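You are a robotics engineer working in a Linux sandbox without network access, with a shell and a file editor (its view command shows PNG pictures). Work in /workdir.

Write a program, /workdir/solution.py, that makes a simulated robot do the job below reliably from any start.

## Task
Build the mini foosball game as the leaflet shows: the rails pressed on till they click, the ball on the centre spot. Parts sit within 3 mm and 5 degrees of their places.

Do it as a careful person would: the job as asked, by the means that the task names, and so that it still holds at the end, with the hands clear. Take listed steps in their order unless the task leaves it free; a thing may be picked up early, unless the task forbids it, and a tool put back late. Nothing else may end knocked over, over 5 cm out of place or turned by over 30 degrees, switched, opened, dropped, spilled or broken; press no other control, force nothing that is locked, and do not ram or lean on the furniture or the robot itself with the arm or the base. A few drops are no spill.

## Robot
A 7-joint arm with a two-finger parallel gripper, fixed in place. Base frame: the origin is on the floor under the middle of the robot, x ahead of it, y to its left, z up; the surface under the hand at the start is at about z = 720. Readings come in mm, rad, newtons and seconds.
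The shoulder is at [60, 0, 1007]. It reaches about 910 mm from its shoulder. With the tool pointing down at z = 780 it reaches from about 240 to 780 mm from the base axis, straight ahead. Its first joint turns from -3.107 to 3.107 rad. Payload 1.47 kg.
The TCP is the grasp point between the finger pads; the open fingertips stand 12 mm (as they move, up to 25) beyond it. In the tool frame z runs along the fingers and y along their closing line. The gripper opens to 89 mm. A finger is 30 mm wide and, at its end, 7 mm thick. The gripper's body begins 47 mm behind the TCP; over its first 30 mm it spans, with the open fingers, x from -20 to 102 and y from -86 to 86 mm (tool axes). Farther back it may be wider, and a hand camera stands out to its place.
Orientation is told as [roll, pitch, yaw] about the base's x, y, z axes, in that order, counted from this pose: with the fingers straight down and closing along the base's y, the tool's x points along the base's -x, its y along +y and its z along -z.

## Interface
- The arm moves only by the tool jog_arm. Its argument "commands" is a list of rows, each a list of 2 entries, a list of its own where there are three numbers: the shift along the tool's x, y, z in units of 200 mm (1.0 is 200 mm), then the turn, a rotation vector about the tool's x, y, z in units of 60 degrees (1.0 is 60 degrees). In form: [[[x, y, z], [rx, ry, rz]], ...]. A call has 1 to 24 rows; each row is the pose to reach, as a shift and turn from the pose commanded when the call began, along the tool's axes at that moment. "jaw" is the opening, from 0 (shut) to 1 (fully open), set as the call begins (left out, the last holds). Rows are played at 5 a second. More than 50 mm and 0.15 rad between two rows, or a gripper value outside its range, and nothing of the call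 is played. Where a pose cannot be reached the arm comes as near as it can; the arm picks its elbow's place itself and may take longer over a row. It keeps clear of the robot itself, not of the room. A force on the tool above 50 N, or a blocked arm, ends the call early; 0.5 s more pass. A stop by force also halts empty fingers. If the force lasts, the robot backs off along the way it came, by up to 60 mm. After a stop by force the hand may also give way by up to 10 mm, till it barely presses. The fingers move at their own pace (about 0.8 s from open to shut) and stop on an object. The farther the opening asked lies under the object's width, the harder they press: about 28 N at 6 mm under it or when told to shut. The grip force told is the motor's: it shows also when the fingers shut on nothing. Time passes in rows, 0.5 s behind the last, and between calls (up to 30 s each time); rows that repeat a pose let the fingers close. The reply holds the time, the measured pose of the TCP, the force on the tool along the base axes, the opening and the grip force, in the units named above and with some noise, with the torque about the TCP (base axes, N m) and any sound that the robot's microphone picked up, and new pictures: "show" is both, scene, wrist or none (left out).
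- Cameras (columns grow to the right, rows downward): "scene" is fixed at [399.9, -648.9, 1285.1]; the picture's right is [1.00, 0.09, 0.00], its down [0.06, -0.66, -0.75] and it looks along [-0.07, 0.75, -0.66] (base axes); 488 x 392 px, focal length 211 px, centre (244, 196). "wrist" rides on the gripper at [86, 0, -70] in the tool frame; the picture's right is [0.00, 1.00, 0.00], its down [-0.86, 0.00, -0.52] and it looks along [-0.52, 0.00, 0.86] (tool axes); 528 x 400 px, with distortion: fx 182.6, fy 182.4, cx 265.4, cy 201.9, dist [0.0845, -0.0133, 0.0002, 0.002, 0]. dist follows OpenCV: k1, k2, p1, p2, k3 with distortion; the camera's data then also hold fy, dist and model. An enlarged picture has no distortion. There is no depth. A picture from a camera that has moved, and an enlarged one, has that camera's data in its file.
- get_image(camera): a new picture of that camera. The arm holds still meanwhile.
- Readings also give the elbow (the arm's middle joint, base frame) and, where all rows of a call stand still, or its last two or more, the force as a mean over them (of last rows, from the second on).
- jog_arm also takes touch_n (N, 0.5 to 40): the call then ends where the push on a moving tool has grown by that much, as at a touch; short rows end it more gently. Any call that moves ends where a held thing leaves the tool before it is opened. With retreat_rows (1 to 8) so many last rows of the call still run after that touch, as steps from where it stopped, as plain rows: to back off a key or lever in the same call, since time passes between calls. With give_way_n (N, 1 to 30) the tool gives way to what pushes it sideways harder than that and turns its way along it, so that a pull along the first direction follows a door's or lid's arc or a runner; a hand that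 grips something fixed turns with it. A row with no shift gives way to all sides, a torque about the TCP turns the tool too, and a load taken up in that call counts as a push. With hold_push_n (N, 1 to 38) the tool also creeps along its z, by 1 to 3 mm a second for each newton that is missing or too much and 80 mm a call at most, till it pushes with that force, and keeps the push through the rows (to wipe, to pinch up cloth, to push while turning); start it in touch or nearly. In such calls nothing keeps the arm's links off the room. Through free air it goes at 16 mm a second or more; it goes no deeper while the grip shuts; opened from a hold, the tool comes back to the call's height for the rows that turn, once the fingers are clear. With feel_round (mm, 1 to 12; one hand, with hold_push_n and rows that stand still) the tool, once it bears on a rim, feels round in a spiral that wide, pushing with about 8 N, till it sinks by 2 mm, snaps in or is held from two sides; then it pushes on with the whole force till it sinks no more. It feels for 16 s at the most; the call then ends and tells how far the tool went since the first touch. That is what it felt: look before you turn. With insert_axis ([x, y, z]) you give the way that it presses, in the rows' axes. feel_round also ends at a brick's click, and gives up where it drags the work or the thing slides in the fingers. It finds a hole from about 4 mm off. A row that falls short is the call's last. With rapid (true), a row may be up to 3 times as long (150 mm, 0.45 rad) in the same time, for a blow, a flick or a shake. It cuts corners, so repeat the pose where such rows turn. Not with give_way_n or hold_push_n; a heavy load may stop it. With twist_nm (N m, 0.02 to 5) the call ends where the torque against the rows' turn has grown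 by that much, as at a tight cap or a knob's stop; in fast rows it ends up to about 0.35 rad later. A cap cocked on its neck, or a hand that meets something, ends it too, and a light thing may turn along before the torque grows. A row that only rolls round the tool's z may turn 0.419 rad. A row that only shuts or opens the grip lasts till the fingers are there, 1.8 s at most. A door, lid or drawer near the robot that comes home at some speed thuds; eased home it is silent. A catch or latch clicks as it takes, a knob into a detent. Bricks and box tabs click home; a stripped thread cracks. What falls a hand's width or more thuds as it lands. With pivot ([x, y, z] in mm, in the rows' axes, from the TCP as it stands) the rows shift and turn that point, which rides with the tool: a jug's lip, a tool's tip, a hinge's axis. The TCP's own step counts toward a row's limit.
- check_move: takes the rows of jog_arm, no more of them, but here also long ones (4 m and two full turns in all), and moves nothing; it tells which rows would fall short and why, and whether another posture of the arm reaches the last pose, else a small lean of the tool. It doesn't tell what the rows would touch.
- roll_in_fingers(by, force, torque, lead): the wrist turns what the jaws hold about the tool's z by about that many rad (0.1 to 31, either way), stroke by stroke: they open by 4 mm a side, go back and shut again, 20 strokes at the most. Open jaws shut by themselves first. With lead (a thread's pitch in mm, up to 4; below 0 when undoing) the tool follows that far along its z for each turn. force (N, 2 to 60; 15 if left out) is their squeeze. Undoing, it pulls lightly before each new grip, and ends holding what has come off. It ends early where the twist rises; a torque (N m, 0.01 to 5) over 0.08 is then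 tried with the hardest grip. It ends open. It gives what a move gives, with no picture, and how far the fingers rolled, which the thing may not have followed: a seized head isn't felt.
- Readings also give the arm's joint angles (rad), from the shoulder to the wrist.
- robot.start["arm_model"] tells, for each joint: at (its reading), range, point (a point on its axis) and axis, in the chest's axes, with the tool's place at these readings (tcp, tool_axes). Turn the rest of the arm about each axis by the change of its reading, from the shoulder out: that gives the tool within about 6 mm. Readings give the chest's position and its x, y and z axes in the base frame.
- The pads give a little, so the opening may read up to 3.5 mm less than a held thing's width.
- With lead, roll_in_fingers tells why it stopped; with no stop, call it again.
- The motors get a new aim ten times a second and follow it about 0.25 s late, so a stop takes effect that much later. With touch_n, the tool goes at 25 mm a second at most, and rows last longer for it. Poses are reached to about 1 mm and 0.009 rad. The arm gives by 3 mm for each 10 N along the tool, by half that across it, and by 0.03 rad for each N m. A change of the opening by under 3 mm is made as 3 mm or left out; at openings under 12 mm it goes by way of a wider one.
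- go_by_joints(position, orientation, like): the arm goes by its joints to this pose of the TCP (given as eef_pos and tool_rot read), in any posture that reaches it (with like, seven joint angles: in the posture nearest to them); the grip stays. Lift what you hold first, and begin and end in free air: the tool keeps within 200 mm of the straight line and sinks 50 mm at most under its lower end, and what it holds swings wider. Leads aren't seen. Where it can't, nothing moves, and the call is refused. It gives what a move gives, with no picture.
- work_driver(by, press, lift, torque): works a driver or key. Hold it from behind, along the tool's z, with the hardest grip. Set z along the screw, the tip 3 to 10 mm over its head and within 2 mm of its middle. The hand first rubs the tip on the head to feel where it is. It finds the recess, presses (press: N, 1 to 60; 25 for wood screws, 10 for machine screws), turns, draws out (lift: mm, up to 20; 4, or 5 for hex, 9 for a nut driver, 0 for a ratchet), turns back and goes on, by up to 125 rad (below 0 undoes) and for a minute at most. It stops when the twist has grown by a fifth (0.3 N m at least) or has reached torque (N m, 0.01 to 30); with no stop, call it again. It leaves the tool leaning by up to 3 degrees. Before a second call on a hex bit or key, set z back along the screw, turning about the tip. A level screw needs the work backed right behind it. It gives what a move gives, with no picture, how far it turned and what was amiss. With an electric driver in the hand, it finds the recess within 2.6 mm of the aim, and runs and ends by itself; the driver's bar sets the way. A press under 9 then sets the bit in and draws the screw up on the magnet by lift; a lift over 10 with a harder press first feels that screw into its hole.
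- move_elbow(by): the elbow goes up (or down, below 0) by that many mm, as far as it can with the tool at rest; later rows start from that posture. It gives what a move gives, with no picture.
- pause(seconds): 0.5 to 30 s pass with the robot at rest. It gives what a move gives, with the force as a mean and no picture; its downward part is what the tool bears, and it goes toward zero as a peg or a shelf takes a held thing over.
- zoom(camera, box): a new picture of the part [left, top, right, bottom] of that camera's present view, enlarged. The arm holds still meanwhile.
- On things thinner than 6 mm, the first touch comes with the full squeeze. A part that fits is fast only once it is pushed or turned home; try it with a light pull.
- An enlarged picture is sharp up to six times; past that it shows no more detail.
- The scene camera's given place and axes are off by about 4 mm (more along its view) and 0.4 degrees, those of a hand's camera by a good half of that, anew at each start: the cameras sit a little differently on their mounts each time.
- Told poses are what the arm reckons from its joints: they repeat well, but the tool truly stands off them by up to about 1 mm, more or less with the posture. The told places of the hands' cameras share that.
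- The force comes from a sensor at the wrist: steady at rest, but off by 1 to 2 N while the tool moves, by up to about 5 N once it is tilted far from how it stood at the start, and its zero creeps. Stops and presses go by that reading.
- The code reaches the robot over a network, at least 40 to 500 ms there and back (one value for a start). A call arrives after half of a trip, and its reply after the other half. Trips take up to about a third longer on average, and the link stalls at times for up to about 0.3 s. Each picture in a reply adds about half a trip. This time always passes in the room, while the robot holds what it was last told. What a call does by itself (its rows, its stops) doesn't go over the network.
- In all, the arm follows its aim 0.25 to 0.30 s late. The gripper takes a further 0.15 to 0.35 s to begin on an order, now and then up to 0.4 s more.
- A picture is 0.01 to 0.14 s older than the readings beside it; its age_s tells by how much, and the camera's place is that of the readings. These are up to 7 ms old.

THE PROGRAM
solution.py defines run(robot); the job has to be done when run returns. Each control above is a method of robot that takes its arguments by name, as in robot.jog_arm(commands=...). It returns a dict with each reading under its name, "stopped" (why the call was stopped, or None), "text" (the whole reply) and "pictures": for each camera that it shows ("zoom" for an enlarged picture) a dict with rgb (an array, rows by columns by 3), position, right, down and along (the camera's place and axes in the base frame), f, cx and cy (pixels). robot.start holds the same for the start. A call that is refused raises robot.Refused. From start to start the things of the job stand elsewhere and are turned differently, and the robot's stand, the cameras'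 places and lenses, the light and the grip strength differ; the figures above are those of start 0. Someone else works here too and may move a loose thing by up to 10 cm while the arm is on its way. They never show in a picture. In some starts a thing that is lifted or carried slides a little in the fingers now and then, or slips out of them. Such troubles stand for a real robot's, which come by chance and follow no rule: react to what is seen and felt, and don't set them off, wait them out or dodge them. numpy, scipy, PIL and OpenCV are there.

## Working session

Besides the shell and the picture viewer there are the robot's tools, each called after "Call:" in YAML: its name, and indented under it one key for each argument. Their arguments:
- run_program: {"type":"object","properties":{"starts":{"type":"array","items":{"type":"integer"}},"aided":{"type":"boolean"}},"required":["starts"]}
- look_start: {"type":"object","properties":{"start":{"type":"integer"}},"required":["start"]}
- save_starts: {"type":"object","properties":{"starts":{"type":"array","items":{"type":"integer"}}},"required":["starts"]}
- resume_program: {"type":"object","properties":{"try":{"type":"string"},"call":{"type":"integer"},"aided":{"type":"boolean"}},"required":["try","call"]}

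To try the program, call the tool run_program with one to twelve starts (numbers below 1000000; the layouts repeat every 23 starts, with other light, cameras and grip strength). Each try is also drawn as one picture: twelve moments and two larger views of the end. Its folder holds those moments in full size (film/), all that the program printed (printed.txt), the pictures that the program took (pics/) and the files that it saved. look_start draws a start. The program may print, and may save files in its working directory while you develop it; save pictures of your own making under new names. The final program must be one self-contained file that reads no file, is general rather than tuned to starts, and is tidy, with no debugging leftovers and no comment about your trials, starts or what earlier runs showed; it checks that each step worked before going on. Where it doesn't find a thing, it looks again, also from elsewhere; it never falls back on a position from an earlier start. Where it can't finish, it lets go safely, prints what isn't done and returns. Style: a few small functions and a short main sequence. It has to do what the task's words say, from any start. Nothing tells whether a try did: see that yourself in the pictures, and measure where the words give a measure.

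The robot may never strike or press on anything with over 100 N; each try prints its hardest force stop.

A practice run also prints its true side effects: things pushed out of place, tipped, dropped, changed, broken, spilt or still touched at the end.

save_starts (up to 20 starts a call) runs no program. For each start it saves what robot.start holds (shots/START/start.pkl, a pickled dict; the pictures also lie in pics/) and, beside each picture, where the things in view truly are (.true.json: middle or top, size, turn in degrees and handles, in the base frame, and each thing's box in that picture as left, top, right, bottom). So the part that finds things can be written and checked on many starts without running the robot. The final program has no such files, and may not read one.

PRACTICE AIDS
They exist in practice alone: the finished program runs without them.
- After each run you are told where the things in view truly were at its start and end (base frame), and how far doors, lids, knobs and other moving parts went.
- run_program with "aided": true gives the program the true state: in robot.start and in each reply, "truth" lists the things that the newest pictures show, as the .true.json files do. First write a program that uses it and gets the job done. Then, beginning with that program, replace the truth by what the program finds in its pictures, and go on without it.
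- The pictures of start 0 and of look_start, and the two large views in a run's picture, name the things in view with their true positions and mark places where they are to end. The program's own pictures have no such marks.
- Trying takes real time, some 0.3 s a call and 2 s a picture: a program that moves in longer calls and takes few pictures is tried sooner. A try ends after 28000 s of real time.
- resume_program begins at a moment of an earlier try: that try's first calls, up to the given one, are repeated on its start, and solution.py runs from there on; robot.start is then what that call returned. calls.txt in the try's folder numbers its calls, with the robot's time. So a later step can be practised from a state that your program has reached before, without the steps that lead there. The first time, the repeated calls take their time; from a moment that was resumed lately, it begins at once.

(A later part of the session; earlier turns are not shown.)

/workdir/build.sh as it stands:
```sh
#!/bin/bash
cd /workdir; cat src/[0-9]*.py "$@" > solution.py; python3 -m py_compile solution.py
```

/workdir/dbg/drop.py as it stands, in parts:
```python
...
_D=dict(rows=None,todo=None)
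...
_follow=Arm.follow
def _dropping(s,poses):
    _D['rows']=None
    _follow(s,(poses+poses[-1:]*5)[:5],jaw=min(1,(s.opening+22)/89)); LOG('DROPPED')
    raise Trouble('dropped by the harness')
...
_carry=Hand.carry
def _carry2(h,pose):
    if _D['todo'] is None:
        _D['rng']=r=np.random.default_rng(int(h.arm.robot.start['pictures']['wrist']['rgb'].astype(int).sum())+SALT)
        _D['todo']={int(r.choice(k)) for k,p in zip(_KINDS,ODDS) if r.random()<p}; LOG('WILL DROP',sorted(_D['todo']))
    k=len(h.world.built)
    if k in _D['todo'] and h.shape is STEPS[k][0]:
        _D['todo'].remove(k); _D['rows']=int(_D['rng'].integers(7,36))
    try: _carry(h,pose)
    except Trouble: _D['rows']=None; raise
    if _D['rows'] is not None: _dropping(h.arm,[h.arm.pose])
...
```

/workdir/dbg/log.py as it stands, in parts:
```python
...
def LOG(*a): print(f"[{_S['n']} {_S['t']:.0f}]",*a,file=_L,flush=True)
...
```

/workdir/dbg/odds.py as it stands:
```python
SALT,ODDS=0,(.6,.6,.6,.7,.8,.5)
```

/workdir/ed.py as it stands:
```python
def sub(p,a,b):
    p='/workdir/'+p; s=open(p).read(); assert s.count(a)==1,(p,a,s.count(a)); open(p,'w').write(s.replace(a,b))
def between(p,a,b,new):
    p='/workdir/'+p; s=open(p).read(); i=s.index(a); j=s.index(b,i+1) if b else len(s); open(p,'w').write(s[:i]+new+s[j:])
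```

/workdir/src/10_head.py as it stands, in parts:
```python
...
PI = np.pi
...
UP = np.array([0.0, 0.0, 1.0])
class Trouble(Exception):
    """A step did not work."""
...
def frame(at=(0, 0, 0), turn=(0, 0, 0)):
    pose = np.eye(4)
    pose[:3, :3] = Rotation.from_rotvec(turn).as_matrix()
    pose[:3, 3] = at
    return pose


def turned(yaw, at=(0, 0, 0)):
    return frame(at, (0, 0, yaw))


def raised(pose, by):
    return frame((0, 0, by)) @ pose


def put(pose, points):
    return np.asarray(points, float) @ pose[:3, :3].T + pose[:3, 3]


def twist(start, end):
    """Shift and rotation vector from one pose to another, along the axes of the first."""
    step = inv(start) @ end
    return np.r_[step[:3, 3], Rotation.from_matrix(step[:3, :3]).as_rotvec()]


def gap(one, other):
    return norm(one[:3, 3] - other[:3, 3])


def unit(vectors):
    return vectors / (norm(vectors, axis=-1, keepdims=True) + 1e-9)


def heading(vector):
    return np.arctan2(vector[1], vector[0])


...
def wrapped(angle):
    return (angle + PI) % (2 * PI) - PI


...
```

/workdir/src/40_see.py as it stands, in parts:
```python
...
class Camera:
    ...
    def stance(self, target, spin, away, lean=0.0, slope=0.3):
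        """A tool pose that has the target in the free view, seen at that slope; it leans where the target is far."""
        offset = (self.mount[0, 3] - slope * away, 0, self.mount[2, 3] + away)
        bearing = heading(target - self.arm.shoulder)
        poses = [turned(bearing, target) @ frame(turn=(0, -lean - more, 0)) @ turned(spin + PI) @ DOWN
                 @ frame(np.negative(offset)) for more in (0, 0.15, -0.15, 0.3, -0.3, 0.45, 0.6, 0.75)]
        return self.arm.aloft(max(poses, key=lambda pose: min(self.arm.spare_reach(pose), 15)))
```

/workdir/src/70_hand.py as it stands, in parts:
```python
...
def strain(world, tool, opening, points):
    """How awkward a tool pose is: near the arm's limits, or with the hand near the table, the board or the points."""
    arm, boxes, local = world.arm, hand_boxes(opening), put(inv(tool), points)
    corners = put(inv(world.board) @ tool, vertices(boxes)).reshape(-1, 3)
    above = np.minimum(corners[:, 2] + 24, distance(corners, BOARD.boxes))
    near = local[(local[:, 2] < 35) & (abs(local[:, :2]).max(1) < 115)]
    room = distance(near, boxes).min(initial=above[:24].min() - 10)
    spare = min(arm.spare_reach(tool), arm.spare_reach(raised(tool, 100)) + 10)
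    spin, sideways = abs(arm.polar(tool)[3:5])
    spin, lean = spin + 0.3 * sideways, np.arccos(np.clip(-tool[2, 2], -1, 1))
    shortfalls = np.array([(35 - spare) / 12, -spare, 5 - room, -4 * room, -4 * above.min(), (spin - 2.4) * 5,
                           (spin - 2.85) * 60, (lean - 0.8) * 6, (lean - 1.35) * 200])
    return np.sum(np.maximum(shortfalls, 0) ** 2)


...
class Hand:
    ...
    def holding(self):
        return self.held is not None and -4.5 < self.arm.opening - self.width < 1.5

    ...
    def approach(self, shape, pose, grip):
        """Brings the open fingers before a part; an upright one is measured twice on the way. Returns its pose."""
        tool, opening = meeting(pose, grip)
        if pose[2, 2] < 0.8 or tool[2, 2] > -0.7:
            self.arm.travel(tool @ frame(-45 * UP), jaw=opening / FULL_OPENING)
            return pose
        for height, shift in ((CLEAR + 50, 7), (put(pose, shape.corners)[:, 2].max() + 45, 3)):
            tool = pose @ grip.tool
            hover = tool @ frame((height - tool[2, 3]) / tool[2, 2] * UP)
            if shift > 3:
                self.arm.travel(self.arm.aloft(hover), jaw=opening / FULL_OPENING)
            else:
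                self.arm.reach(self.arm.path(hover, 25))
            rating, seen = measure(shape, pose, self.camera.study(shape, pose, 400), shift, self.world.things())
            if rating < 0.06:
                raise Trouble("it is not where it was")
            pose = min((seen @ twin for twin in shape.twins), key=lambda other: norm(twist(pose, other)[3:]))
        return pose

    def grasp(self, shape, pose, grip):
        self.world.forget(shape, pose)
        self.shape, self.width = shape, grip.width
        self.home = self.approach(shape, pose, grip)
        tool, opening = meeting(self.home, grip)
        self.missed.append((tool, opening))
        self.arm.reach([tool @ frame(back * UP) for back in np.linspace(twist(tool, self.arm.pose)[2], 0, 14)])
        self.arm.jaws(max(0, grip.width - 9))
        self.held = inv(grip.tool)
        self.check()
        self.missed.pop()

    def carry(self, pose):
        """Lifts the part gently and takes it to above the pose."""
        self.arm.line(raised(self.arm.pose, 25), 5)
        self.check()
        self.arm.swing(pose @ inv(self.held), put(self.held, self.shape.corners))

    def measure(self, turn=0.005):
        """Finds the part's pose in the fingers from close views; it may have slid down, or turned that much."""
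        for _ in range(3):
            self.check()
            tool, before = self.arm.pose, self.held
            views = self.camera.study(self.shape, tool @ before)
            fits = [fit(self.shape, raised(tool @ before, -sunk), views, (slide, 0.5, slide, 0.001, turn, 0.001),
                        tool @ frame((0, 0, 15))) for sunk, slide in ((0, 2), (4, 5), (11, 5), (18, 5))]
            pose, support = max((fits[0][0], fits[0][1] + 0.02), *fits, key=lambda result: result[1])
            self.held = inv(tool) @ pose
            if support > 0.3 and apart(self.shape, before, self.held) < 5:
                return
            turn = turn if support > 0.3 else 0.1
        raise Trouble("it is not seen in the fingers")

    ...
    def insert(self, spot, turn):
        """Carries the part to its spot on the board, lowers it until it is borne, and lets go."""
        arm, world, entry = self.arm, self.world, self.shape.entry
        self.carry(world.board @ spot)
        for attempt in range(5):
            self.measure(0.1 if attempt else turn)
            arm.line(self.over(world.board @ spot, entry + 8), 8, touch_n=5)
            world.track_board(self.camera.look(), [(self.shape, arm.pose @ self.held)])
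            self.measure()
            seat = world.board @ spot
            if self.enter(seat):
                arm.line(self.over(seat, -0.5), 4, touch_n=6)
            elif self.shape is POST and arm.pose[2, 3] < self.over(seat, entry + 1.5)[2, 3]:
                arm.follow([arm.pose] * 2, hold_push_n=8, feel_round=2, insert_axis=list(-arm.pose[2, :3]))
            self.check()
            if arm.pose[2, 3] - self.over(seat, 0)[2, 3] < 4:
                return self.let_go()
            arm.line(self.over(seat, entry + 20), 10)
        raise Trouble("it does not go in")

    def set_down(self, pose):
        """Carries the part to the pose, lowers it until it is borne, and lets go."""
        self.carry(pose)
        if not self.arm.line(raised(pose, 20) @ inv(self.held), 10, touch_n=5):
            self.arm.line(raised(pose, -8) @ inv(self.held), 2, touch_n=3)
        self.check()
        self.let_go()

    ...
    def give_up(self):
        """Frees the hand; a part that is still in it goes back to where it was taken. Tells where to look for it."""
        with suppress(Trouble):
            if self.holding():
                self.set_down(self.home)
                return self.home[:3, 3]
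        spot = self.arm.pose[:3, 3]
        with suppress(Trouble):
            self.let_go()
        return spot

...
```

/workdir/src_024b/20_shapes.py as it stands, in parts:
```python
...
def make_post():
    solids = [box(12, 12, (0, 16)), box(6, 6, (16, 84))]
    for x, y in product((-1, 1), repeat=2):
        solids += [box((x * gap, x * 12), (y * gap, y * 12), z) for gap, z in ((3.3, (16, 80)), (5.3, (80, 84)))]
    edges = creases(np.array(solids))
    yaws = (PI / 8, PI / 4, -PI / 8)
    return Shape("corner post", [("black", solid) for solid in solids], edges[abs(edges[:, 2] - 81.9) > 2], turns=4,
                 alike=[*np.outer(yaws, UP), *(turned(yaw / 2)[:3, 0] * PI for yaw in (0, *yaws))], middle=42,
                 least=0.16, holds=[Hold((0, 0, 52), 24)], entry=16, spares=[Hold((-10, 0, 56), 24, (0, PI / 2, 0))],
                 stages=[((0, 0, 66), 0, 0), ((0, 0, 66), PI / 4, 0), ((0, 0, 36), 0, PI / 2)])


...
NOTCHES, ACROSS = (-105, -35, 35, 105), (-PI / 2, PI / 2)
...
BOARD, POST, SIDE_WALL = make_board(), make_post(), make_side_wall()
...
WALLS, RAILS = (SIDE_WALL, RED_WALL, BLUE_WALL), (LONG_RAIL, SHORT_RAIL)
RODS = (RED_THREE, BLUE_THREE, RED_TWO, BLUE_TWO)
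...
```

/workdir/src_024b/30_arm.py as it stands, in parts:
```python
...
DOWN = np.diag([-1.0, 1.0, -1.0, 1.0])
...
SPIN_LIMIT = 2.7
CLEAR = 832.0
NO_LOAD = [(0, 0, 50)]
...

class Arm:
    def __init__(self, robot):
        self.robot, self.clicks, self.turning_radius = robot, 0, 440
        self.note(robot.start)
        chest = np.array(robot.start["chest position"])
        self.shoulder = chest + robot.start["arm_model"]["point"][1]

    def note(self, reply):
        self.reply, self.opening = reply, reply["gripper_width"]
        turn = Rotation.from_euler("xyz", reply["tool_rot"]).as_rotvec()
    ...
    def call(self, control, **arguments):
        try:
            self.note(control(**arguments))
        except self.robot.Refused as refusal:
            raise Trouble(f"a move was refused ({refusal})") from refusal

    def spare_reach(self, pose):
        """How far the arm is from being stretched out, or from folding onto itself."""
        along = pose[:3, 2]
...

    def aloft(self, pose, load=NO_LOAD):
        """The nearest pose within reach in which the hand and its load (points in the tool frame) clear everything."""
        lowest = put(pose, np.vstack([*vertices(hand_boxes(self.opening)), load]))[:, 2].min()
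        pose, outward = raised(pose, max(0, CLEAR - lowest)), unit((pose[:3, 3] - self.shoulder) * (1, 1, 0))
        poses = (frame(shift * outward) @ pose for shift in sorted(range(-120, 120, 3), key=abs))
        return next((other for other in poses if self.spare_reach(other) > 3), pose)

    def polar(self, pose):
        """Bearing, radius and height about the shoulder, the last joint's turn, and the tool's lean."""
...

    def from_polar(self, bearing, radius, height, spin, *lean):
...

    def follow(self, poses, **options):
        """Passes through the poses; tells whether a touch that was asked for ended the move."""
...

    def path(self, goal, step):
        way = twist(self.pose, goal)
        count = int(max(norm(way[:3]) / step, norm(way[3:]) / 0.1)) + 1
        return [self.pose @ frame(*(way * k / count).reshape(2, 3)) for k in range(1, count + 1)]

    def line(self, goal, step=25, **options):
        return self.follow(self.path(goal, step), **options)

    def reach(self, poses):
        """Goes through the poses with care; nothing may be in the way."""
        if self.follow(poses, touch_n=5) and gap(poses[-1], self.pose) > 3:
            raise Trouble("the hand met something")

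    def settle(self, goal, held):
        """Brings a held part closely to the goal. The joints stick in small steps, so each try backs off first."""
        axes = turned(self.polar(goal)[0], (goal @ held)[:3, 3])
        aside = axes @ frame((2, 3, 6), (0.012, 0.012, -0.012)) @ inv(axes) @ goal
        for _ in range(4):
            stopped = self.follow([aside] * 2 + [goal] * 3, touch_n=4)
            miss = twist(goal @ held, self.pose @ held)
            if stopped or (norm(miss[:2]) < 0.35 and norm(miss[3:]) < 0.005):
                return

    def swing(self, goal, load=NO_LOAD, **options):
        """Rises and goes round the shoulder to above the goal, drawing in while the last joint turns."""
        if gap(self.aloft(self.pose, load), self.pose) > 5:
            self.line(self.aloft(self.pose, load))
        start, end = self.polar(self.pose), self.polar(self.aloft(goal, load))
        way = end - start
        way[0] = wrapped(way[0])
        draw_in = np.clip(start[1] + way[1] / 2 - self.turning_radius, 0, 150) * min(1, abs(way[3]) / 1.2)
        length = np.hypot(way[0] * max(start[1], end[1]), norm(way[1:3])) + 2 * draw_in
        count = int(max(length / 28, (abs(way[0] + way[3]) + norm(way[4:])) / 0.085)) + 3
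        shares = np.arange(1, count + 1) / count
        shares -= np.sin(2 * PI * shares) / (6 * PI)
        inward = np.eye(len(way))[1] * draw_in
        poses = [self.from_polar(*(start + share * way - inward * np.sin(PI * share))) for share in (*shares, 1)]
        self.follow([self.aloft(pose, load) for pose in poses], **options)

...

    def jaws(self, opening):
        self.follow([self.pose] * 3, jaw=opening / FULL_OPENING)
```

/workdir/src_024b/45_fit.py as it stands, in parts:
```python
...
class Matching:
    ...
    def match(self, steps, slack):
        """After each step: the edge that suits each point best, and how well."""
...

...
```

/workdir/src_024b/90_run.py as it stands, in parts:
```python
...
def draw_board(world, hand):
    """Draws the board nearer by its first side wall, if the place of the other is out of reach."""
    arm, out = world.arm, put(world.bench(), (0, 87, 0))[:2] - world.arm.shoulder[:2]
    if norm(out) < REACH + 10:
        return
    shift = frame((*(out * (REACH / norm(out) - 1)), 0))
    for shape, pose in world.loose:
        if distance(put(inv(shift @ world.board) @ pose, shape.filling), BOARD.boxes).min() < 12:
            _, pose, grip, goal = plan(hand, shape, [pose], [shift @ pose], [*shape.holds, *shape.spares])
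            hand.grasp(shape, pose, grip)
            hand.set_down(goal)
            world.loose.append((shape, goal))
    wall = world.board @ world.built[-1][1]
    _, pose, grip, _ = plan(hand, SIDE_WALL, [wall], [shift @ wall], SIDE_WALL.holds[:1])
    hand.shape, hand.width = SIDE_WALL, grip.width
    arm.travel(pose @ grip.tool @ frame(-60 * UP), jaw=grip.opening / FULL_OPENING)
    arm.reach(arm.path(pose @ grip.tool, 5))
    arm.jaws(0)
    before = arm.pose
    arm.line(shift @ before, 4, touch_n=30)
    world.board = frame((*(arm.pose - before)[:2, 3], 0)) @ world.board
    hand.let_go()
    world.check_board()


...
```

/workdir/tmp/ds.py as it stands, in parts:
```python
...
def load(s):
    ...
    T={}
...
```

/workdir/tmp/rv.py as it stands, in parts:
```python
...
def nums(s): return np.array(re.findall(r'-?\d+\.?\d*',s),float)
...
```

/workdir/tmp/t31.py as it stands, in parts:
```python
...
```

View /workdir/tmp/o.png

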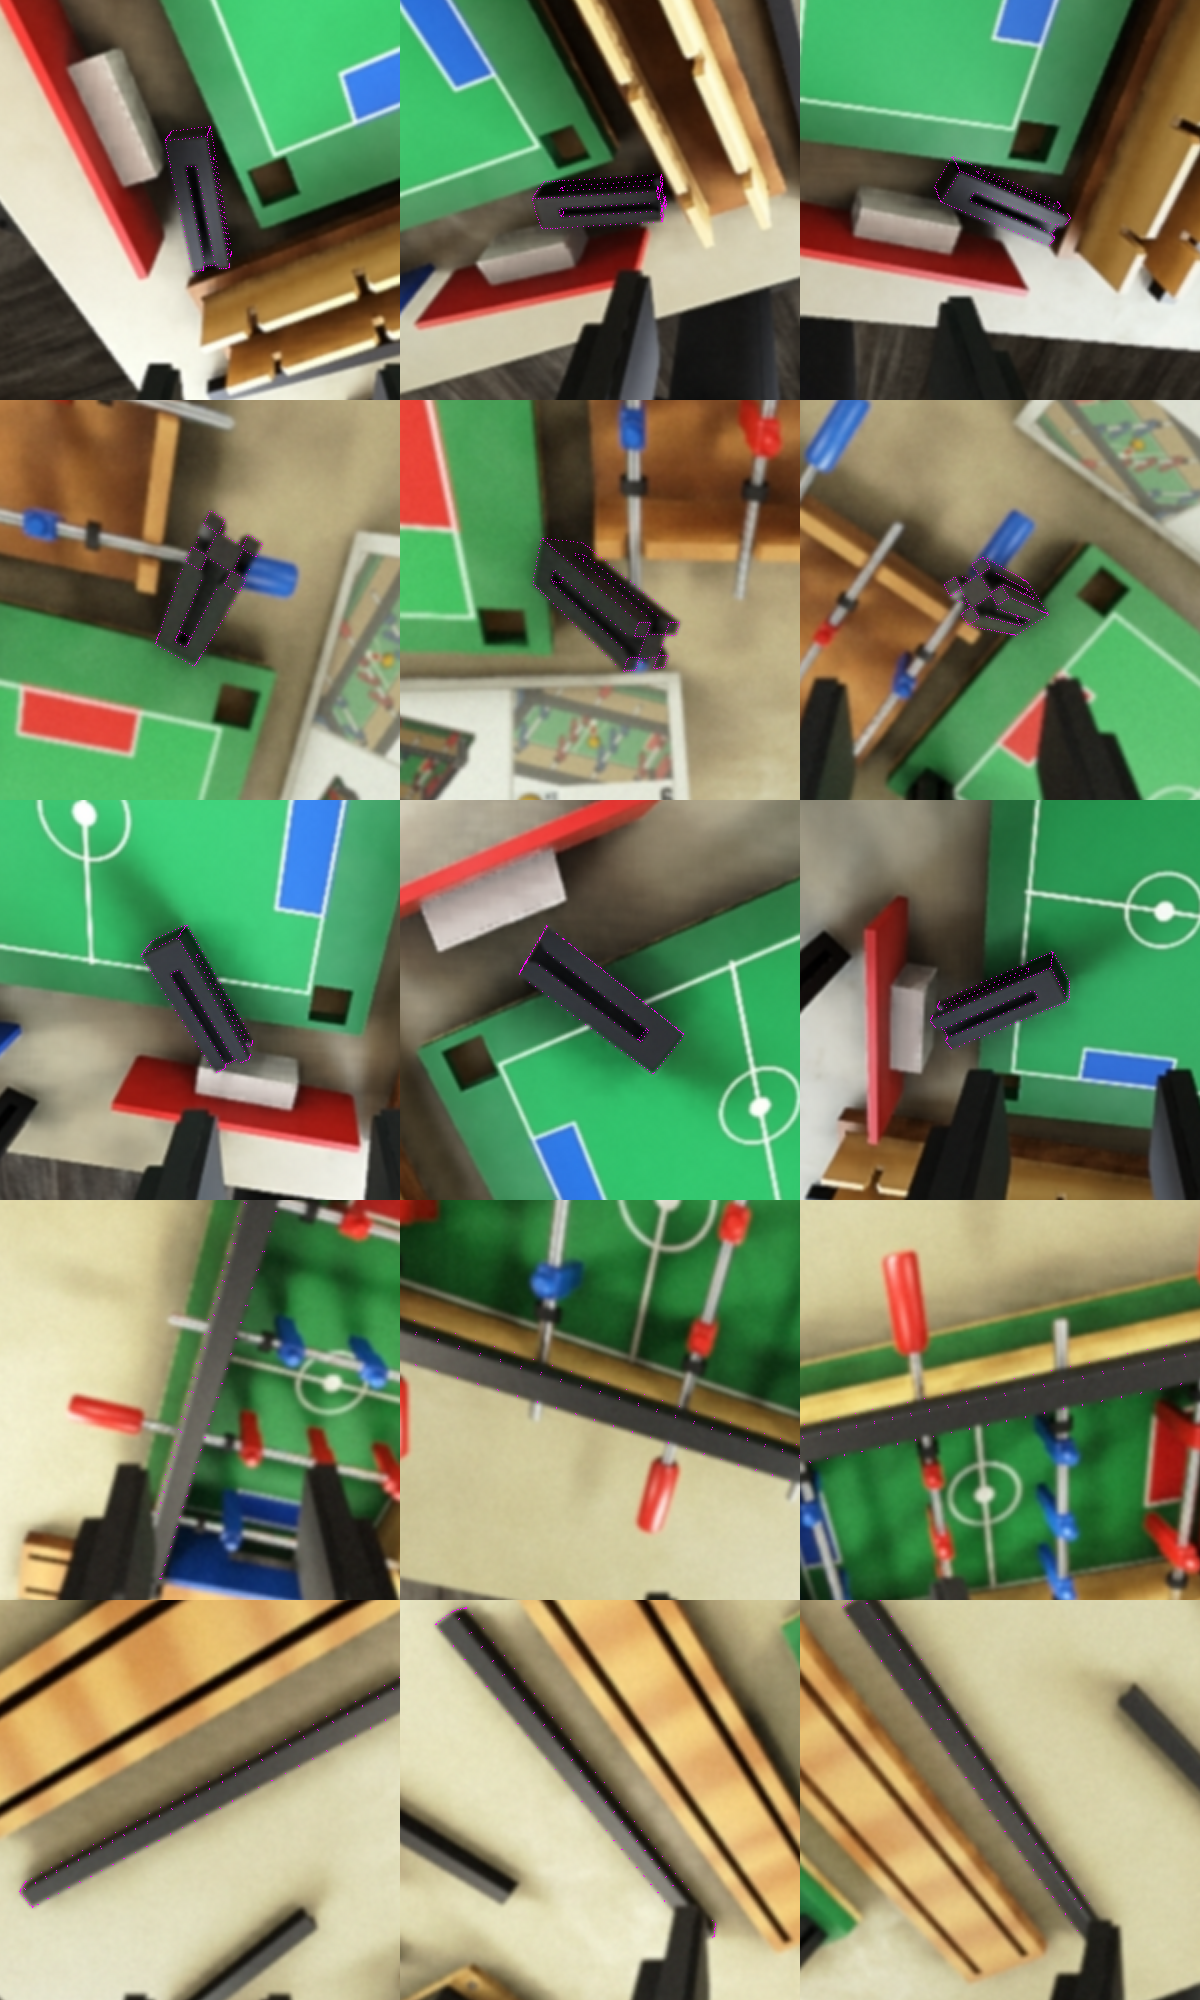

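```bash
cd /workdir/tmp && (python3 t31.py 0 > a0.txt; python3 t31.py 0 w > b0.txt; python3 t3.py 1 2 4 6 7 > c0.txt) > /dev/null 2>e0.txt & cd /workdir/tmp && (python3 t31.py 1 > a1.txt; python3 t31.py 1 w > b1.txt; python3 t3.py 10 12 17 20 21 > c1.txt) >/dev/null 2>e1.txt &
sleep 560; cd /workdir/tmp; cat e0.txt e1.txt; cat a0.txt a1.txt | sort;  cat b0.txt b1.txt | sort | awk '{printf "%s; ",$0}'; cat c0.txt c1.txt
```

```text
022_start26 0.52 0.46 /0.23 | 0.54 0.46 /0.07 | 0.42 0.42 0.42 0.39 /0.07
023_start24 0.42 0.41 /0.14 | 0.40 0.36 /0.02 | 0.50 0.46 0.44 0.27 /0.09
023_start25 0.51 0.47 /0.20 | 0.51 0.45 /0.03 | 0.43 0.38 0.37 0.36 /0.06
023_start27 0.50 0.49 /0.22 | 0.57 0.41 /0.04 | 0.38 0.37 0.35 0.33 /0.08
023_start29 0.69 0.65 /0.31 | 0.71 0.56 /0.15 | 0.53 0.51 0.48 0.23 /0.09
023_start31 0.61 0.53 /0.28 | 0.70 0.57 /0.11 | 0.46 0.45 0.43 0.42 /0.08
023_start32 0.54 0.51 /0.24 | 0.52 0.48 /0.07 | 0.51 0.47 0.38 0.36 /0.06
023_start35 0.68 0.64 /0.30 | 0.71 0.62 /0.05 | 0.56 0.52 0.45 0.43 /0.12
023_start43 0.65 0.61 /0.22 | 0.67 0.51 /0.07 | 0.43 0.43 0.41 0.38 /0.10
023_start44 0.55 0.53 /0.22 | 0.61 0.39 /0.09 | 0.41 0.40 0.36 0.33 /0.10
024_start100 0.46 0.45 /0.29 | 0.65 0.56 /0.12 | 0.47 0.45 0.44 0.41 /0.08
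024_start101 0.51 0.46 /0.25 | 0.54 0.43 /0.09 | 0.40 0.39 0.38 0.28 /0.11
024_start102 0.63 0.53 /0.26 | 0.66 0.61 /0.06 | 0.43 0.42 0.39 0.38 /0.11
024_start103 0.49 0.41 /0.17 | 0.47 0.42? /0.05 | 0.44 0.36 0.36 0.30 /0.10
024_start105 0.64 0.63 /0.29 | 0.72 0.65 /0.10 | 0.47 0.42 0.40 0.40 /0.04
024_start106 0.53 0.49 /0.13 | 0.56 0.48 /0.08 | 0.39 0.33 0.32 0.19 /0.06
024_start107 0.60 0.53 /0.21 | 0.49 0.41 /0.07 | 0.38 0.37 0.32 0.30 /0.06
024_start108 0.61 0.53 /0.25 | 0.57 0.52 /0.11 | 0.53 0.51 0.45 0.42 /0.09
022_start26 0.38 0.35 /0.07; 023_start24 0.37 0.23 /0.06; 023_start25 0.36 0.31 /0.07; 023_start27 0.28 0.25 /0.06; 023_start29 0.39 0.34 /0.08; 023_start31 0.35 0.31 /0.08; 023_start32 0.35 0.34 /0.08; 023_start35 0.48 0.46 /0.00; 023_start43 0.38 0.28 /0.06; 023_start44 0.35 0.33 /0.03; 024_start100 0.42 0.35 /0.00; 024_start101 0.30 0.26 /0.00; 024_start102 0.35 0.30 /0.09; 024_start103 0.39 0.36 /0.08; 024_start105 0.40 0.39 /0.07; 024_start106 0.37 0.32 /0.07; 024_start107 0.32 0.28 /0.08; 024_start108 0.41 0.40 /0.10; == 1 side  0.35/0.00; red g 0.49/0.06; blue  0.50/0.05; red 3 0.58/0.23; blue  0.58/0.25; red 2 0.55/0.10; blue  0.60/0.09; long  0.50/0.29; short 0.46/0.13; corne 0.28/0.11; ball 0.69/0.07; t 63
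== 2 side  0.28/0.08; red g 0.43/0.08; blue  0.39/0.05; red 3 0.41/0.18; blue  0.40/0.13; red 2 0.41/0.07; blue  0.49/0.09; long  0.47/0.20; short 0.43/0.04; corne 0.30/0.09; ball 0.51/0.06; t 67
== 4 side  0.27/0.00; red g 0.49/0.08; blue  0.40/0.03; red 3 0.40/0.25; blue  0.40/0.00; red 2 0.47/0.10; blue  9.00/0.09; long  0.42/0.13; short 0.36/0.05; corne 0.31/0.07; ball 0.45/0.03; MISS blue 2-player rod 0 [18] []; t 62
== 6 side  0.33/0.07; red g 0.47/0.00; blue  0.52/0.06; red 3 0.56/0.22; blue  0.56/0.20; red 2 0.51/0.09; blue  0.57/0.02; long  0.51/0.24; short 0.46/0.13; corne 0.28/0.12; ball 0.50/0.03; t 62
== 10 side  0.34/0.08; red g 0.51/0.08; blue  0.54/0.04; red 3 0.59/0.21; blue  0.54/0.22; red 2 0.53/0.00; blue  0.59/0.00; long  0.60/0.24; short 0.55/0.08; corne 0.45/0.06; ball 0.53/0.03; t 63
== 12 side  0.37/0.00; red g 0.52/0.01; blue  0.56/0.06; red 3 0.53/0.25; blue  0.62/0.24; red 2 0.54/0.00; blue  0.59/0.09; long  0.51/0.15; short 0.40/0.12; corne 0.38/0.14; ball 0.61/0.09; t 68
== 17 side  0.33/0.06; red g 0.54/0.00; blue  0.45/0.05; red 3 0.49/0.23; blue  0.56/0.21; red 2 0.50/0.00; blue  0.57/0.10; long  0.59/0.24; short 0.43/0.07; corne 0.38/0.08; ball 0.42/0.01; t 63
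== 20 side  0.20/0.04; red g 0.49/0.05; blue  0.52/0.05; red 3 0.51/0.22; blue  0.55/0.23; red 2 0.55/0.00; blue  0.58/0.04; long  0.56/0.14; short 0.45/0.04; corne 0.30/0.13; ball 0.49/0.04; MISS red 3-player rod 1 [10] [-8.]; t 59
```

```bash
cd /workdir && python3 - <<'E'
from ed import *
A='src/30_arm.py'
sub(A,'''    def aloft(self, pose, load=NO_LOAD):''','''    def wrist(self, pose):
        """How well the wrist is bent (0 if it is straight or bent back), and the last joint's turn."""
        along, spin = pose[:3, 2], self.polar(pose)[3]
        flange = pose[:3, 3] - 247 * along - self.shoulder
        forearm = turned(heading(flange))
        for _ in range(3):
            outward = unit(forearm[:3, 0] - along * (forearm[:3, 0] @ along))
            wrist = flange - 76 * outward
            span = np.clip(norm(wrist), 100, 648)
            droop = 0.22 + np.arccos((span + 34400 / span) / 702) - np.arctan2(wrist[2], norm(wrist[:2]))
            forearm = turned(heading(wrist)) @ frame(turn=(0, droop, 0))
        _, aside, back = along @ forearm[:3, :3]
        return np.hypot(aside, min(back, 0)), spin + wrapped(heading(outward @ pose[:3, :3]) - spin)

    def aloft(self, pose, load=NO_LOAD):''')
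E
cd tmp; cat > t37.py <<'E'
from rv import *
d,cam,views,T=load(1); arm=cam.arm; R=[]
for f in glob.glob('/workdir/runs/024_*/log.txt'):
    for l in open(f):
        m=re.match(r'\[(\d+) \d+\]   \. \w+ \d+ (?:\{.*?\})? (\(.*?\)) (\(.*?\)) F .*? J3/7 (\(.*?\))',l)
        if m:
            p=frame(nums(m[2]),Rotation.from_euler('xyz',nums(m[3]),degrees=True).as_rotvec())@DOWN; j=nums(m[4])
            b,s=arm.wrist(p); R.append((np.arccos(min(1,-p[2,2])),j[0],b,wrapped(s+j[1]),wrapped(arm.polar(p)[3]+j[1])))
R=np.array(R)
for name,sel in (('upright',R[:,0]<.1),('lean .1-.5',(R[:,0]>.1)&(R[:,0]<.5)),('lean>.5 bent',(R[:,0]>.5)&(R[:,2]>.45)),('straight',R[:,2]<.45)):
    print(name,sel.sum(),'bend',np.percentile(R[sel,2],(0,5,50)).round(2),'new',np.percentile(abs(R[sel,3]),(50,90,100)).round(2),'old',np.percentile(abs(R[sel,4]),(50,90,100)).round(2),'J3',np.percentile(abs(R[sel,1]),(50,90,100)).round(2))
print(R[R[:,2]<.45][::4].round(2))
E
python3 t37.py | head -30
```

```text
upright 2641 bend [0.39 0.58 0.79] new [0.05 0.21 0.59] old [0.06 0.22 0.58] J3 [0.23 0.64 1.29]
lean .1-.5 634 bend [0.02 0.42 0.78] new [0.07 0.22 2.7 ] old [0.12 0.3  2.19] J3 [0.2  0.54 1.43]
lean>.5 bent 82 bend [0.45 0.47 0.79] new [0.04 0.25 2.75] old [0.52 1.19 2.24] J3 [0.16 0.66 1.11]
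straight 117 bend [0.   0.04 0.3 ] new [0.18 0.53 1.57] old [0.31 1.01 2.87] J3 [0.25 0.53 0.98]
[[ 0.3   0.03  0.4  -0.01 -0.01]
 [ 0.36  0.11  0.31  0.03 -0.07]
 [ 0.36  0.11  0.34  0.01 -0.07]
 [ 0.   -0.38  0.4  -0.18 -0.19]
 [ 0.18 -0.25  0.43  0.   -0.34]
 [ 0.75  0.68  0.26  0.51  0.56]
 [ 0.75 -0.73  0.32 -0.49 -0.55]
 [ 0.75  0.02  0.    0.22  0.22]
 [ 0.75  0.37  0.2   0.44  0.49]
 [ 0.75 -0.37  0.42 -0.22 -0.27]
 [ 0.75  0.45  0.41  0.26  0.3 ]
 [ 0.18 -0.51  0.26  0.23  0.28]
 [ 0.71  0.81  0.16 -0.68 -1.51]
 [ 0.72  0.41  0.13 -0.94 -2.23]
 [ 0.61  0.08  0.26  0.08  0.04]
 [ 0.75  0.35  0.27  0.34  0.41]
 [ 0.53  0.27  0.15 -1.12 -0.52]
 [ 0.72 -0.36  0.04  0.17 -2.66]
 [ 0.75  0.31  0.3   0.3   0.3 ]
 [ 0.63 -0.17  0.26 -0.2  -0.27]
 [ 0.59  0.23  0.23  0.26  0.31]
 [ 0.58 -0.23  0.35 -0.22 -0.25]
 [ 0.62  0.47  0.24  0.48  0.53]
 [ 0.7  -0.2   0.18 -0.3  -0.37]
 [ 0.75  0.33  0.13  0.53  0.57]
 [ 0.36  0.18  0.34 -0.15 -0.15]
```

```bash
cd /workdir && python3 - <<'E'
from ed import *
A='src/30_arm.py'
sub(A,'''class Arm:
    def __init__''','''def eased(count, ease):
    """Shares of a way, with shorter steps at both ends."""
    shares = np.arange(1, count + 1) / count
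    return shares - ease * np.sin(2 * PI * shares) / (2 * PI)


def path(start, goal, step, ease=0):
    way = twist(start, goal)
    count = int(max(norm(way[:3]) / step, (1 + ease) * norm(way[3:]) / 0.1)) + 1
    return [start @ frame(*(share * way).reshape(2, 3)) for share in eased(count, ease)]


class Arm:
    def __init__''')
between(A,'    def path(self, goal, step):','    def settle(','''    def line(self, goal, step=25, **options):
        return self.follow(path(self.pose, goal, step), **options)

    def reach(self, goal, step=25):
        """Goes straight to the goal with care; nothing may be in the way."""
        if self.line(goal, step, touch_n=5) and gap(goal, self.pose) > 3:
            raise Trouble("the hand met something")

''')
between(A,'    def swing(','    def jaws(','''    def route(self, goal, load=NO_LOAD):
        """Poses that rise and go round the shoulder to above the goal, drawing in while the last joint turns."""
        top = self.aloft(self.pose, load)
        start = self.polar(top)
        way = self.polar(self.aloft(goal, load)) - start
        way[0] = wrapped(way[0])
        draw_in = np.clip(start[1] + way[1] / 2 - self.turning_radius, 0, 150) * min(1, abs(way[3]) / 1.2)
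        length = np.hypot(way[0] * (start[1] + max(0, way[1])), norm(way[1:3])) + 2 * draw_in
        count = int(max(length / 28, (abs(way[0] + way[3]) + norm(way[4:])) / 0.085)) + 3
        inward = np.eye(len(way))[1] * draw_in
        poses = [self.from_polar(*(start + share * way - inward * np.sin(PI * share))) for share in eased(count, 0.33)]
        return path(self.pose, top, 18, 1) + [self.aloft(pose, load) for pose in (*poses, poses[-1])]

    def travel(self, goal, **options):
        """Takes the empty hand up, across, and down to the goal."""
        joints = np.abs(self.reply["joint angles"])
        if joints[2] > 0.6 or joints[4] > 1.8:
            self.straighten()
        self.follow(self.route(goal), **options)
        if gap(goal, self.pose) > 5:
            self.reach(goal)

    def straighten(self):
        """Lifts the hand and puts the elbow, which drifts aside as the arm moves, over the line to the hand."""
        with suppress(Trouble):
            self.line(self.aloft(raised(self.pose, max(0, CLEAR + 95 - self.pose[2, 3]))))
        bearing, radius, height, spin = self.polar(self.pose)[:4]
        spin = np.clip(spin, -SPIN_LIMIT, SPIN_LIMIT)
        goal = self.from_polar(bearing, np.clip(radius, 350, 550), max(height, -30), spin)
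        angles = Rotation.from_matrix((goal @ DOWN)[:3, :3]).as_euler("xyz")
        with suppress(Trouble):
            if self.pose[2, 3] > CLEAR + 20:
                self.call(self.robot.go_by_joints, position=list(goal[:3, 3]), orientation=list(angles),
                          like=[bearing, 0, 0, 2, 0, 1.2, -spin])

''')
sub('src/40_see.py','''        return self.arm.aloft(max(poses, key=lambda pose: min(self.arm.spare_reach(pose), 15)))
''','''        eases = [min(self.arm.spare_reach(pose), 15) + 200 * min(self.arm.wrist(pose)[0], 0.35) for pose in poses]
        return self.arm.aloft(poses[np.argmax(eases)])
''')
H='src/70_hand.py'
between(H,'    spin, sideways = abs(','    return np.sum(np.maximum(shortfalls','''    bend, spin = np.abs(arm.wrist(tool))
    lean = np.arccos(np.clip(-tool[2, 2], -1, 1))
    shortfalls = np.array([(35 - spare) / 12, -spare, 5 - room, -4 * room, -4 * above.min(), (0.42 - bend) * 60,
                           (spin - 2.4) * 5, (spin - 2.85) * 60, (lean - 0.8) * 6, (lean - 1.35) * 200])
''')
sub(H,'self.arm.reach(self.arm.path(hover, 25))','self.arm.reach(hover)')
sub(H,'''        self.arm.reach([tool @ frame(back * UP) for back in np.linspace(twist(tool, self.arm.pose)[2], 0, 14)])
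''','''        self.arm.reach(tool, 5, start=tool @ frame(twist(tool, self.arm.pose)[2] * UP))
''')
sub(A,'''    def reach(self, goal, step=25):
        """Goes straight to the goal with care; nothing may be in the way."""
        if self.line(goal, step, touch_n=5) and gap(goal, self.pose) > 3:
''','''    def reach(self, goal, step=25, start=None):
        """Goes straight to the goal with care; nothing may be in the way."""
        poses = path(self.pose, goal, step) if start is None else [start, *path(start, goal, step)]
        if self.follow(poses, touch_n=5) and gap(goal, self.pose) > 3:
''')
between(H,'    def carry(self, pose):','    def measure(self','''    def carry(self, pose, lower=False):
        """Lifts the part and takes it to above the pose, or on down to it."""
        tool = pose @ inv(self.held)
        poses = self.arm.route(tool, put(self.held, self.shape.corners))
        self.arm.follow(poses + path(poses[-1], tool, 18, 1) if lower else poses)

''')
sub(H,'        self.carry(world.board @ spot)\n','        self.carry(raised(world.board @ spot, entry + 25), lower=not self.shape.tight)\n')
between(H,'        with suppress(Trouble):\n            if self.holding():','        spot = self.arm.pose[:3, 3]','''        for again in (False, True):
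            with suppress(Trouble):
                if self.holding():
                    if again:
                        self.arm.straighten()
                    self.set_down(self.home)
                    return self.home[:3, 3]
''')
sub('src/90_run.py','arm.reach(arm.path(pose @ grip.tool, 5))','arm.reach(pose @ grip.tool, 5)')
sub('src/20_shapes.py','((0, 0, 66), PI / 4, 0), ((0, 0, 36), 0, PI / 2)])','((0, 0, 66), PI / 4, 0), *product([(0, 0, 36)], ACROSS, [PI / 2])])')
sub('dbg/drop.py','def _carry2(h,pose):','def _carry2(h,pose,**kw):')
sub('dbg/drop.py','try: _carry(h,pose)','try: _carry(h,pose,**kw)')
sub('dbg/drop.py','integers(7,36)','integers(11,36)')
E
grep -n "swing\|\.path(" src/*.py dbg/*.py; cat tmp/t25.py | head -40; echo; cat tmp/t26.py | head -50
```

```text
src/90_run.py:32:    """Sets a part down so that it can be taken the right way, and finds it there; a rod swings upright by itself."""
dbg/noise.py:5:    arm.swing(arm.from_polar(arm.polar(arm.pose)[0],500,-80,1.0))
dbg/z.py:17:    arm.swing(frame((462,457,890),(0,0,np.radians(140)))@DOWN); H=m('swung',arm.pose@H)
# offline check of the planner for lying parts
from ds import *
import time
cal=pickle.load(open('/workdir/tmp/cal.pkl','rb'))
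def lean(p): return round(float(np.degrees(np.arccos(np.clip(-p[2,2],-1,1)))))
rng=np.random.default_rng(0)
for s in map(int,sys.argv[1:]):
    d,cam,views,T=load(s); X,B=cal[s]
    w=World(Fake(d['start'])); w.board=B; h=Hand(w); R=w.arm.polar(B)[1]
    if R>618: w.board=frame((*(unit(B[:2,3]-w.arm.shoulder[:2])*(608-R)),0))@B
    print('==',s,round(R)); st=w.steps()
    for k,roll,z in ((1,PI/2,12),(4,PI/2,3),(5,PI/2,3),(6,PI/2,3),(7,PI/2,3),(7,-PI/2,24),(9,PI/2,7),(13,PI/2,7),(15,PI,8)):
        sh,spot=st[k]; w.built=st[:k]; out=[]; t0=time.time()
        for i in range(3):
            p=w.bench()@turned(rng.uniform(-PI,PI) if k<4 else rng.uniform(-.3,.3)+PI*(i%2),(rng.uniform(-200,200),-200,z))@frame(turn=(roll,0,0))@inv(sh.middle)
            w.loose=[(sh,p)]
            a=plan(h,sh,[p],[w.board@spot],sh.holds); b=detour(h,sh,[p],w.board@spot)
            if b.pose is None: out.append('NONE'); continue
            w.loose=[(sh,b.goal)]; c=plan(h,sh,[b.goal],[w.board@spot],sh.holds)
            out.append(f"{a.cost:.0f}/{b.cost:.0f} L{lean(b.pose@b.grip.tool)},{lean(b.goal@b.grip.tool)} {(inv(w.bench())@b.goal)[:2,3].round().astype(int)} >{c.cost:.0f} L{lean(meeting(c.pose,c.grip)[0])}")
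        print(sh.name,'|',' | '.join(out),'t',round((time.time()-t0)/3,1))

from ds import *
cal=pickle.load(open('/workdir/tmp/cal.pkl','rb'))
s=7; d,cam,views,T=load(s); X,B=cal[s]
w=World(Fake(d['start'])); w.board=B; h=Hand(w); st=w.steps()
for k in (6,7):
    sh,spot=st[k]; w.built=st[:k]
    for stage in sh.stages:
        p=w.bench()@stage; w.loose=[]; c0=plan(h,sh,[p],[w.board@spot],sh.holds); w.loose=[(sh,p)]
        c=plan(h,sh,[p],[w.board@spot],sh.holds); tool,o=meeting(c.pose,c.grip); L=put(inv(tool),obstacles(w))
        ds=[distance(L,b[None]).min() for b in hand_boxes(o)]
        print(k,stage[:3,3].round(),'box up' if p[2,1]>0 else 'box down',round(c0.cost),round(c.cost),np.argmin(ds),round(min(ds),1),round(w.arm.polar(tool)[3],2),round(w.arm.polar(c.goal@c.grip.tool)[3],2))
```

```bash
cd /workdir/tmp && (python3 t25.py 7 1 > a0.txt & python3 t25.py 6 21 > a1.txt; wait; cat a0.txt a1.txt | cut -c1-190)
```

```text
== 7 524
corner post | 595/10 L41,49 [0 0] >0 L0 | 672/6 L31,59 [0 0] >0 L0 | 554/6 L31,59 [0 0] >0 L0 t 0.7
side wall | inf/11 L10,10 [-177    0] >8 L73 | inf/11 L10,10 [-117    0] >8 L73 | inf/11 L10,10 [177   0] >8 L73 t 2.7
side wall | inf/11 L10,10 [177   0] >8 L73 | inf/11 L10,10 [117   0] >8 L73 | inf/11 L10,10 [-177    0] >8 L73 t 3.7
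red goal wall | inf/10 L10,10 [-177    0] >8 L73 | inf/10 L10,10 [117   0] >8 L73 | inf/11 L21,21 [-177    0] >8 L73 t 1.2
blue goal wall | inf/10 L10,10 [177   0] >8 L73 | inf/10 L10,10 [177   0] >8 L73 | inf/12 L10,10 [177   0] >8 L73 t 1.0
blue goal wall | inf/9 L10,10 [117   0] >8 L73 | inf/10 L10,10 [117   0] >8 L73 | inf/9 L10,10 [117   0] >8 L73 t 1.1
== 6 509
corner post | inf/101 L10,10 [-42   0] >547 L49 | 570/6 L31,59 [0 0] >0 L0 | 554/6 L31,59 [0 0] >0 L0 t 0.8
side wall | inf/12 L21,21 [-177    0] >8 L73 | inf/12 L21,21 [177   0] >8 L73 | inf/11 L0,0 [177   0] >8 L73 t 2.9
side wall | inf/11 L10,10 [177   0] >8 L73 | inf/11 L10,10 [117   0] >8 L73 | inf/12 L21,21 [-177    0] >8 L73 t 3.8
red goal wall | inf/10 L10,10 [177   0] >8 L73 | inf/11 L10,10 [117   0] >9 L73 | inf/11 L10,10 [177   0] >8 L73 t 1.1
blue goal wall | inf/10 L10,10 [-177    0] >8 L73 | inf/11 L10,10 [-177    0] >8 L73 | inf/11 L21,21 [-177    0] >8 L73 t 1.0
blue goal wall | inf/11 L10,10 [-177    0] >10 L73 | inf/11 L10,10 [-177    0] >10 L73 | inf/11 L0,0 [-177    0] >10 L73 t 1.2Traceback (most recent call last):
  File "/workdir/tmp/t25.py", line 20, in <module>
    out.append(f"{a.cost:.0f}/{b.cost:.0f} L{lean(b.pose@b.grip.tool)},{lean(b.goal@b.grip.tool)} {(inv(w.bench())@b.goal)[:2,3].round().astype(int)} >{c.cost:.0f} L{lean(meeting(c.pose,c.grip)[0])}")
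                                                                                                                                                                           ~~~~~~~^^^^^^^^^^^^^^^
  File "solution", line 1045, in meeting
TypeError: 'NoneType' object is not subscriptable
Traceback (most recent call last):
  File "/workdir/tmp/t25.py", line 20, in <module>
    out.append(f"{a.cost:.0f}/{b.cost:.0f} L{lean(b.pose@b.grip.tool)},{lean(b.goal@b.grip.tool)} {(inv(w.bench())@b.goal)[:2,3].round().astype(int)} >{c.cost:.0f} L{lean(meeting(c.pose,c.grip)[0])}")
                                                                                                                                                                           ~~~~~~~^^^^^^^^^^^^^^^
  File "solution", line 1045, in meeting
TypeError: 'NoneType' object is not subscriptable
```

```bash
cd /workdir/tmp && sed -i 's/w.loose=\[(sh,b.goal)\]; c=plan(h,sh,\[b.goal\]/g=level(b.goal) if sh in RODS else b.goal; w.loose=[(sh,g)]; c=plan(h,sh,[g]/; s/L{lean(meeting(c.pose,c.grip)\[0\])}/L{c.grip and lean(meeting(c.pose,c.grip)[0])}/' t25.py && (python3 t25.py 7 1 > a0.txt & python3 t25.py 6 21 > a1.txt; wait; cat a0.txt a1.txt | grep -v "goal wall" | cut -c1-150); cd ..; cat sm2.sh
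```

```text
== 7 524
corner post | 595/10 L41,49 [0 0] >0 L0 | 672/6 L31,59 [0 0] >0 L0 | 554/6 L31,59 [0 0] >0 L0 t 0.7
side wall | inf/11 L10,10 [-177    0] >8 L73 | inf/11 L10,10 [-117    0] >8 L73 | inf/11 L10,10 [177   0] >8 L73 t 2.6
side wall | inf/11 L10,10 [177   0] >8 L73 | inf/11 L10,10 [117   0] >8 L73 | inf/11 L10,10 [-177    0] >8 L73 t 3.4
red 3-player rod | inf/103 L10,10 [-35   0] >135 L10 | inf/105 L21,21 [-35   0] >0 L0 | inf/105 L21,21 [-35   0] >135 L10 t 12.7
long rail | inf/105 L21,21 [  15 -192] >inf LNone | inf/103 L21,21 [ -15 -192] >inf LNone | inf/104 L10,10 [ -15 -192] >inf LNone t 10.3
short rail | inf/103 L21,21 [  15 -200] >inf LNone | inf/103 L21,21 [ -15 -200] >inf LNone | inf/103 L21,21 [ -15 -200] >inf LNone t 8.5
== 1 671
corner post | 547/6 L31,59 [0 0] >0 L10 | inf/101 L10,10 [42  0] >546 L49 | 548/6 L31,59 [0 0] >1 L10 t 1.0
side wall | inf/11 L0,0 [177   0] >8 L73 | inf/11 L10,10 [177   0] >8 L73 | inf/11 L10,10 [-177    0] >8 L73 t 3.3
side wall | inf/12 L0,0 [-177    0] >9 L73 | inf/12 L0,0 [-177    0] >9 L73 | inf/12 L0,0 [-177    0] >9 L73 t 4.0
red 3-player rod | inf/103 L0,0 [-35   0] >61 L21 | inf/104 L10,10 [-35   0] >0 L0 | inf/103 L0,0 [-35   0] >61 L21 t 14.4
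long rail | inf/101 L10,10 [  15 -192] >inf LNone | inf/102 L10,10 [ -15 -192] >inf LNone | inf/104 L0,0 [ -15 -192] >inf LNone t 10.1
short rail | inf/103 L10,10 [ -15 -200] >inf LNone | inf/103 L10,10 [ -15 -200] >inf LNone | inf/103 L10,10 [ -15 -200] >inf LNone t 7.7
== 6 509
corner post | inf/101 L10,10 [-42   0] >547 L49 | 570/6 L31,59 [0 0] >0 L0 | 554/6 L31,59 [0 0] >0 L0 t 0.8
side wall | inf/12 L21,21 [-177    0] >8 L73 | inf/12 L21,21 [177   0] >8 L73 | inf/11 L0,0 [177   0] >8 L73 t 2.8
side wall | inf/11 L10,10 [177   0] >8 L73 | inf/11 L10,10 [117   0] >8 L73 | inf/12 L21,21 [-177    0] >8 L73 t 3.4
red 3-player rod | inf/104 L21,21 [-35   0] >0 L0 | inf/104 L10,10 [35  0] >0 L0 | inf/103 L10,10 [35  0] >4 L10 t 13.0
long rail | inf/105 L21,21 [  15 -192] >inf LNone | inf/103 L21,21 [ -15 -192] >inf LNone | inf/104 L10,10 [  15 -192] >inf LNone t 10.5
short rail | inf/104 L10,10 [  15 -200] >inf LNone | inf/103 L21,21 [ -15 -200] >inf LNone | inf/102 L10,10 [ -15 -200] >inf LNone t 8.4
== 21 587
corner post | 547/6 L31,59 [0 0] >0 L10 | 619/39 L41,49 [0 0] >0 L10 | 550/6 L31,59 [0 0] >0 L10 t 1.0
side wall | inf/11 L0,0 [177   0] >8 L73 | inf/11 L10,10 [117   0] >8 L73 | inf/11 L10,10 [177   0] >8 L73 t 2.8
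side wall | inf/11 L10,10 [-177    0] >8 L73 | inf/11 L0,0 [117   0] >8 L73 | inf/11 L10,10 [117   0] >8 L73 t 3.6
red 3-player rod | inf/103 L10,10 [-35   0] >4 L10 | inf/104 L10,10 [35  0] >7 L10 | inf/103 L10,10 [-35   0] >4 L10 t 13.9
long rail | inf/101 L10,10 [  15 -192] >inf LNone | inf/102 L10,10 [ -15 -192] >inf LNone | inf/104 L0,0 [ -15 -192] >inf LNone t 9.9
short rail | inf/103 L10,10 [ -15 -200] >inf LNone | inf/103 L10,10 [ -15 -200] >inf LNone | inf/103 L10,10 [  15 -200] >inf LNone t 7.9
#!/bin/bash
# sm2.sh run [from] [to]: recovery story
r=$(basename $1); awk -F'[][ ]' -v a=${2:-0} -v b=${3:-99999} '$2>=a && $2<=b' /workdir/runs/$r/log.txt | grep -E 'WILL|DROPPED|TROUBLE|heard: [^s]|SURVEY|NOT SEATED|SET_DOWN|TIP_OVER|IDENTIFY|TRUE|FALLEN|END|Error|Refused|left the tool|out of reach' | grep -v 'by the harness' | sed -E 's/\. jog_arm [0-9]+ (\{[^}]*\})? *(\([^)]*\)).* (heard|stopped)/\2 \3/; s/\. jog_arm.*out of reach.*/short/; s/  */ /g; s/-0\.0+\b/0/g; s/\b0\.0+\b/0/g' | cut -c1-${W:-170}
```

```bash
cd /workdir && python3 - <<'E'
from ed import *
sub('dbg/drop.py','''    _D['rows']=None
    _follow(s,(poses''','''    _D['rows']=None; h=_D['hand']
    if h.shape in (SIDE_WALL,*RODS,*RAILS) and _D['rng'].random()<TILT:
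        part=s.pose@h.held; A=part.copy(); A[:3,3]=s.pose[:3,3]
        goals=[raised(A@frame(turn=(a,0,0))@inv(A)@s.pose,10) for a in (-.75,.75)]
        goal=max(goals,key=lambda g: min(s.spare_reach(g),20)+100*min(s.wrist(g)[0],.5)+_D['rng'].random())
        with suppress(Trouble): _follow(s,path(s.pose,goal,20))
        poses=[s.pose]; LOG('WILL TILT')
    _follow(s,(poses''')
sub('dbg/drop.py',"    k=len(h.world.built)\n","    k=len(h.world.built); _D['hand']=h\n")
E
echo "SALT,ODDS,TILT=1,(.4,.7,.3,.7,.9,.3),.5" > dbg/odds.py; ./build.sh dbg/log.py dbg/drop.py dbg/odds.py; cp -r src src_025
```

```text
(no output)
```

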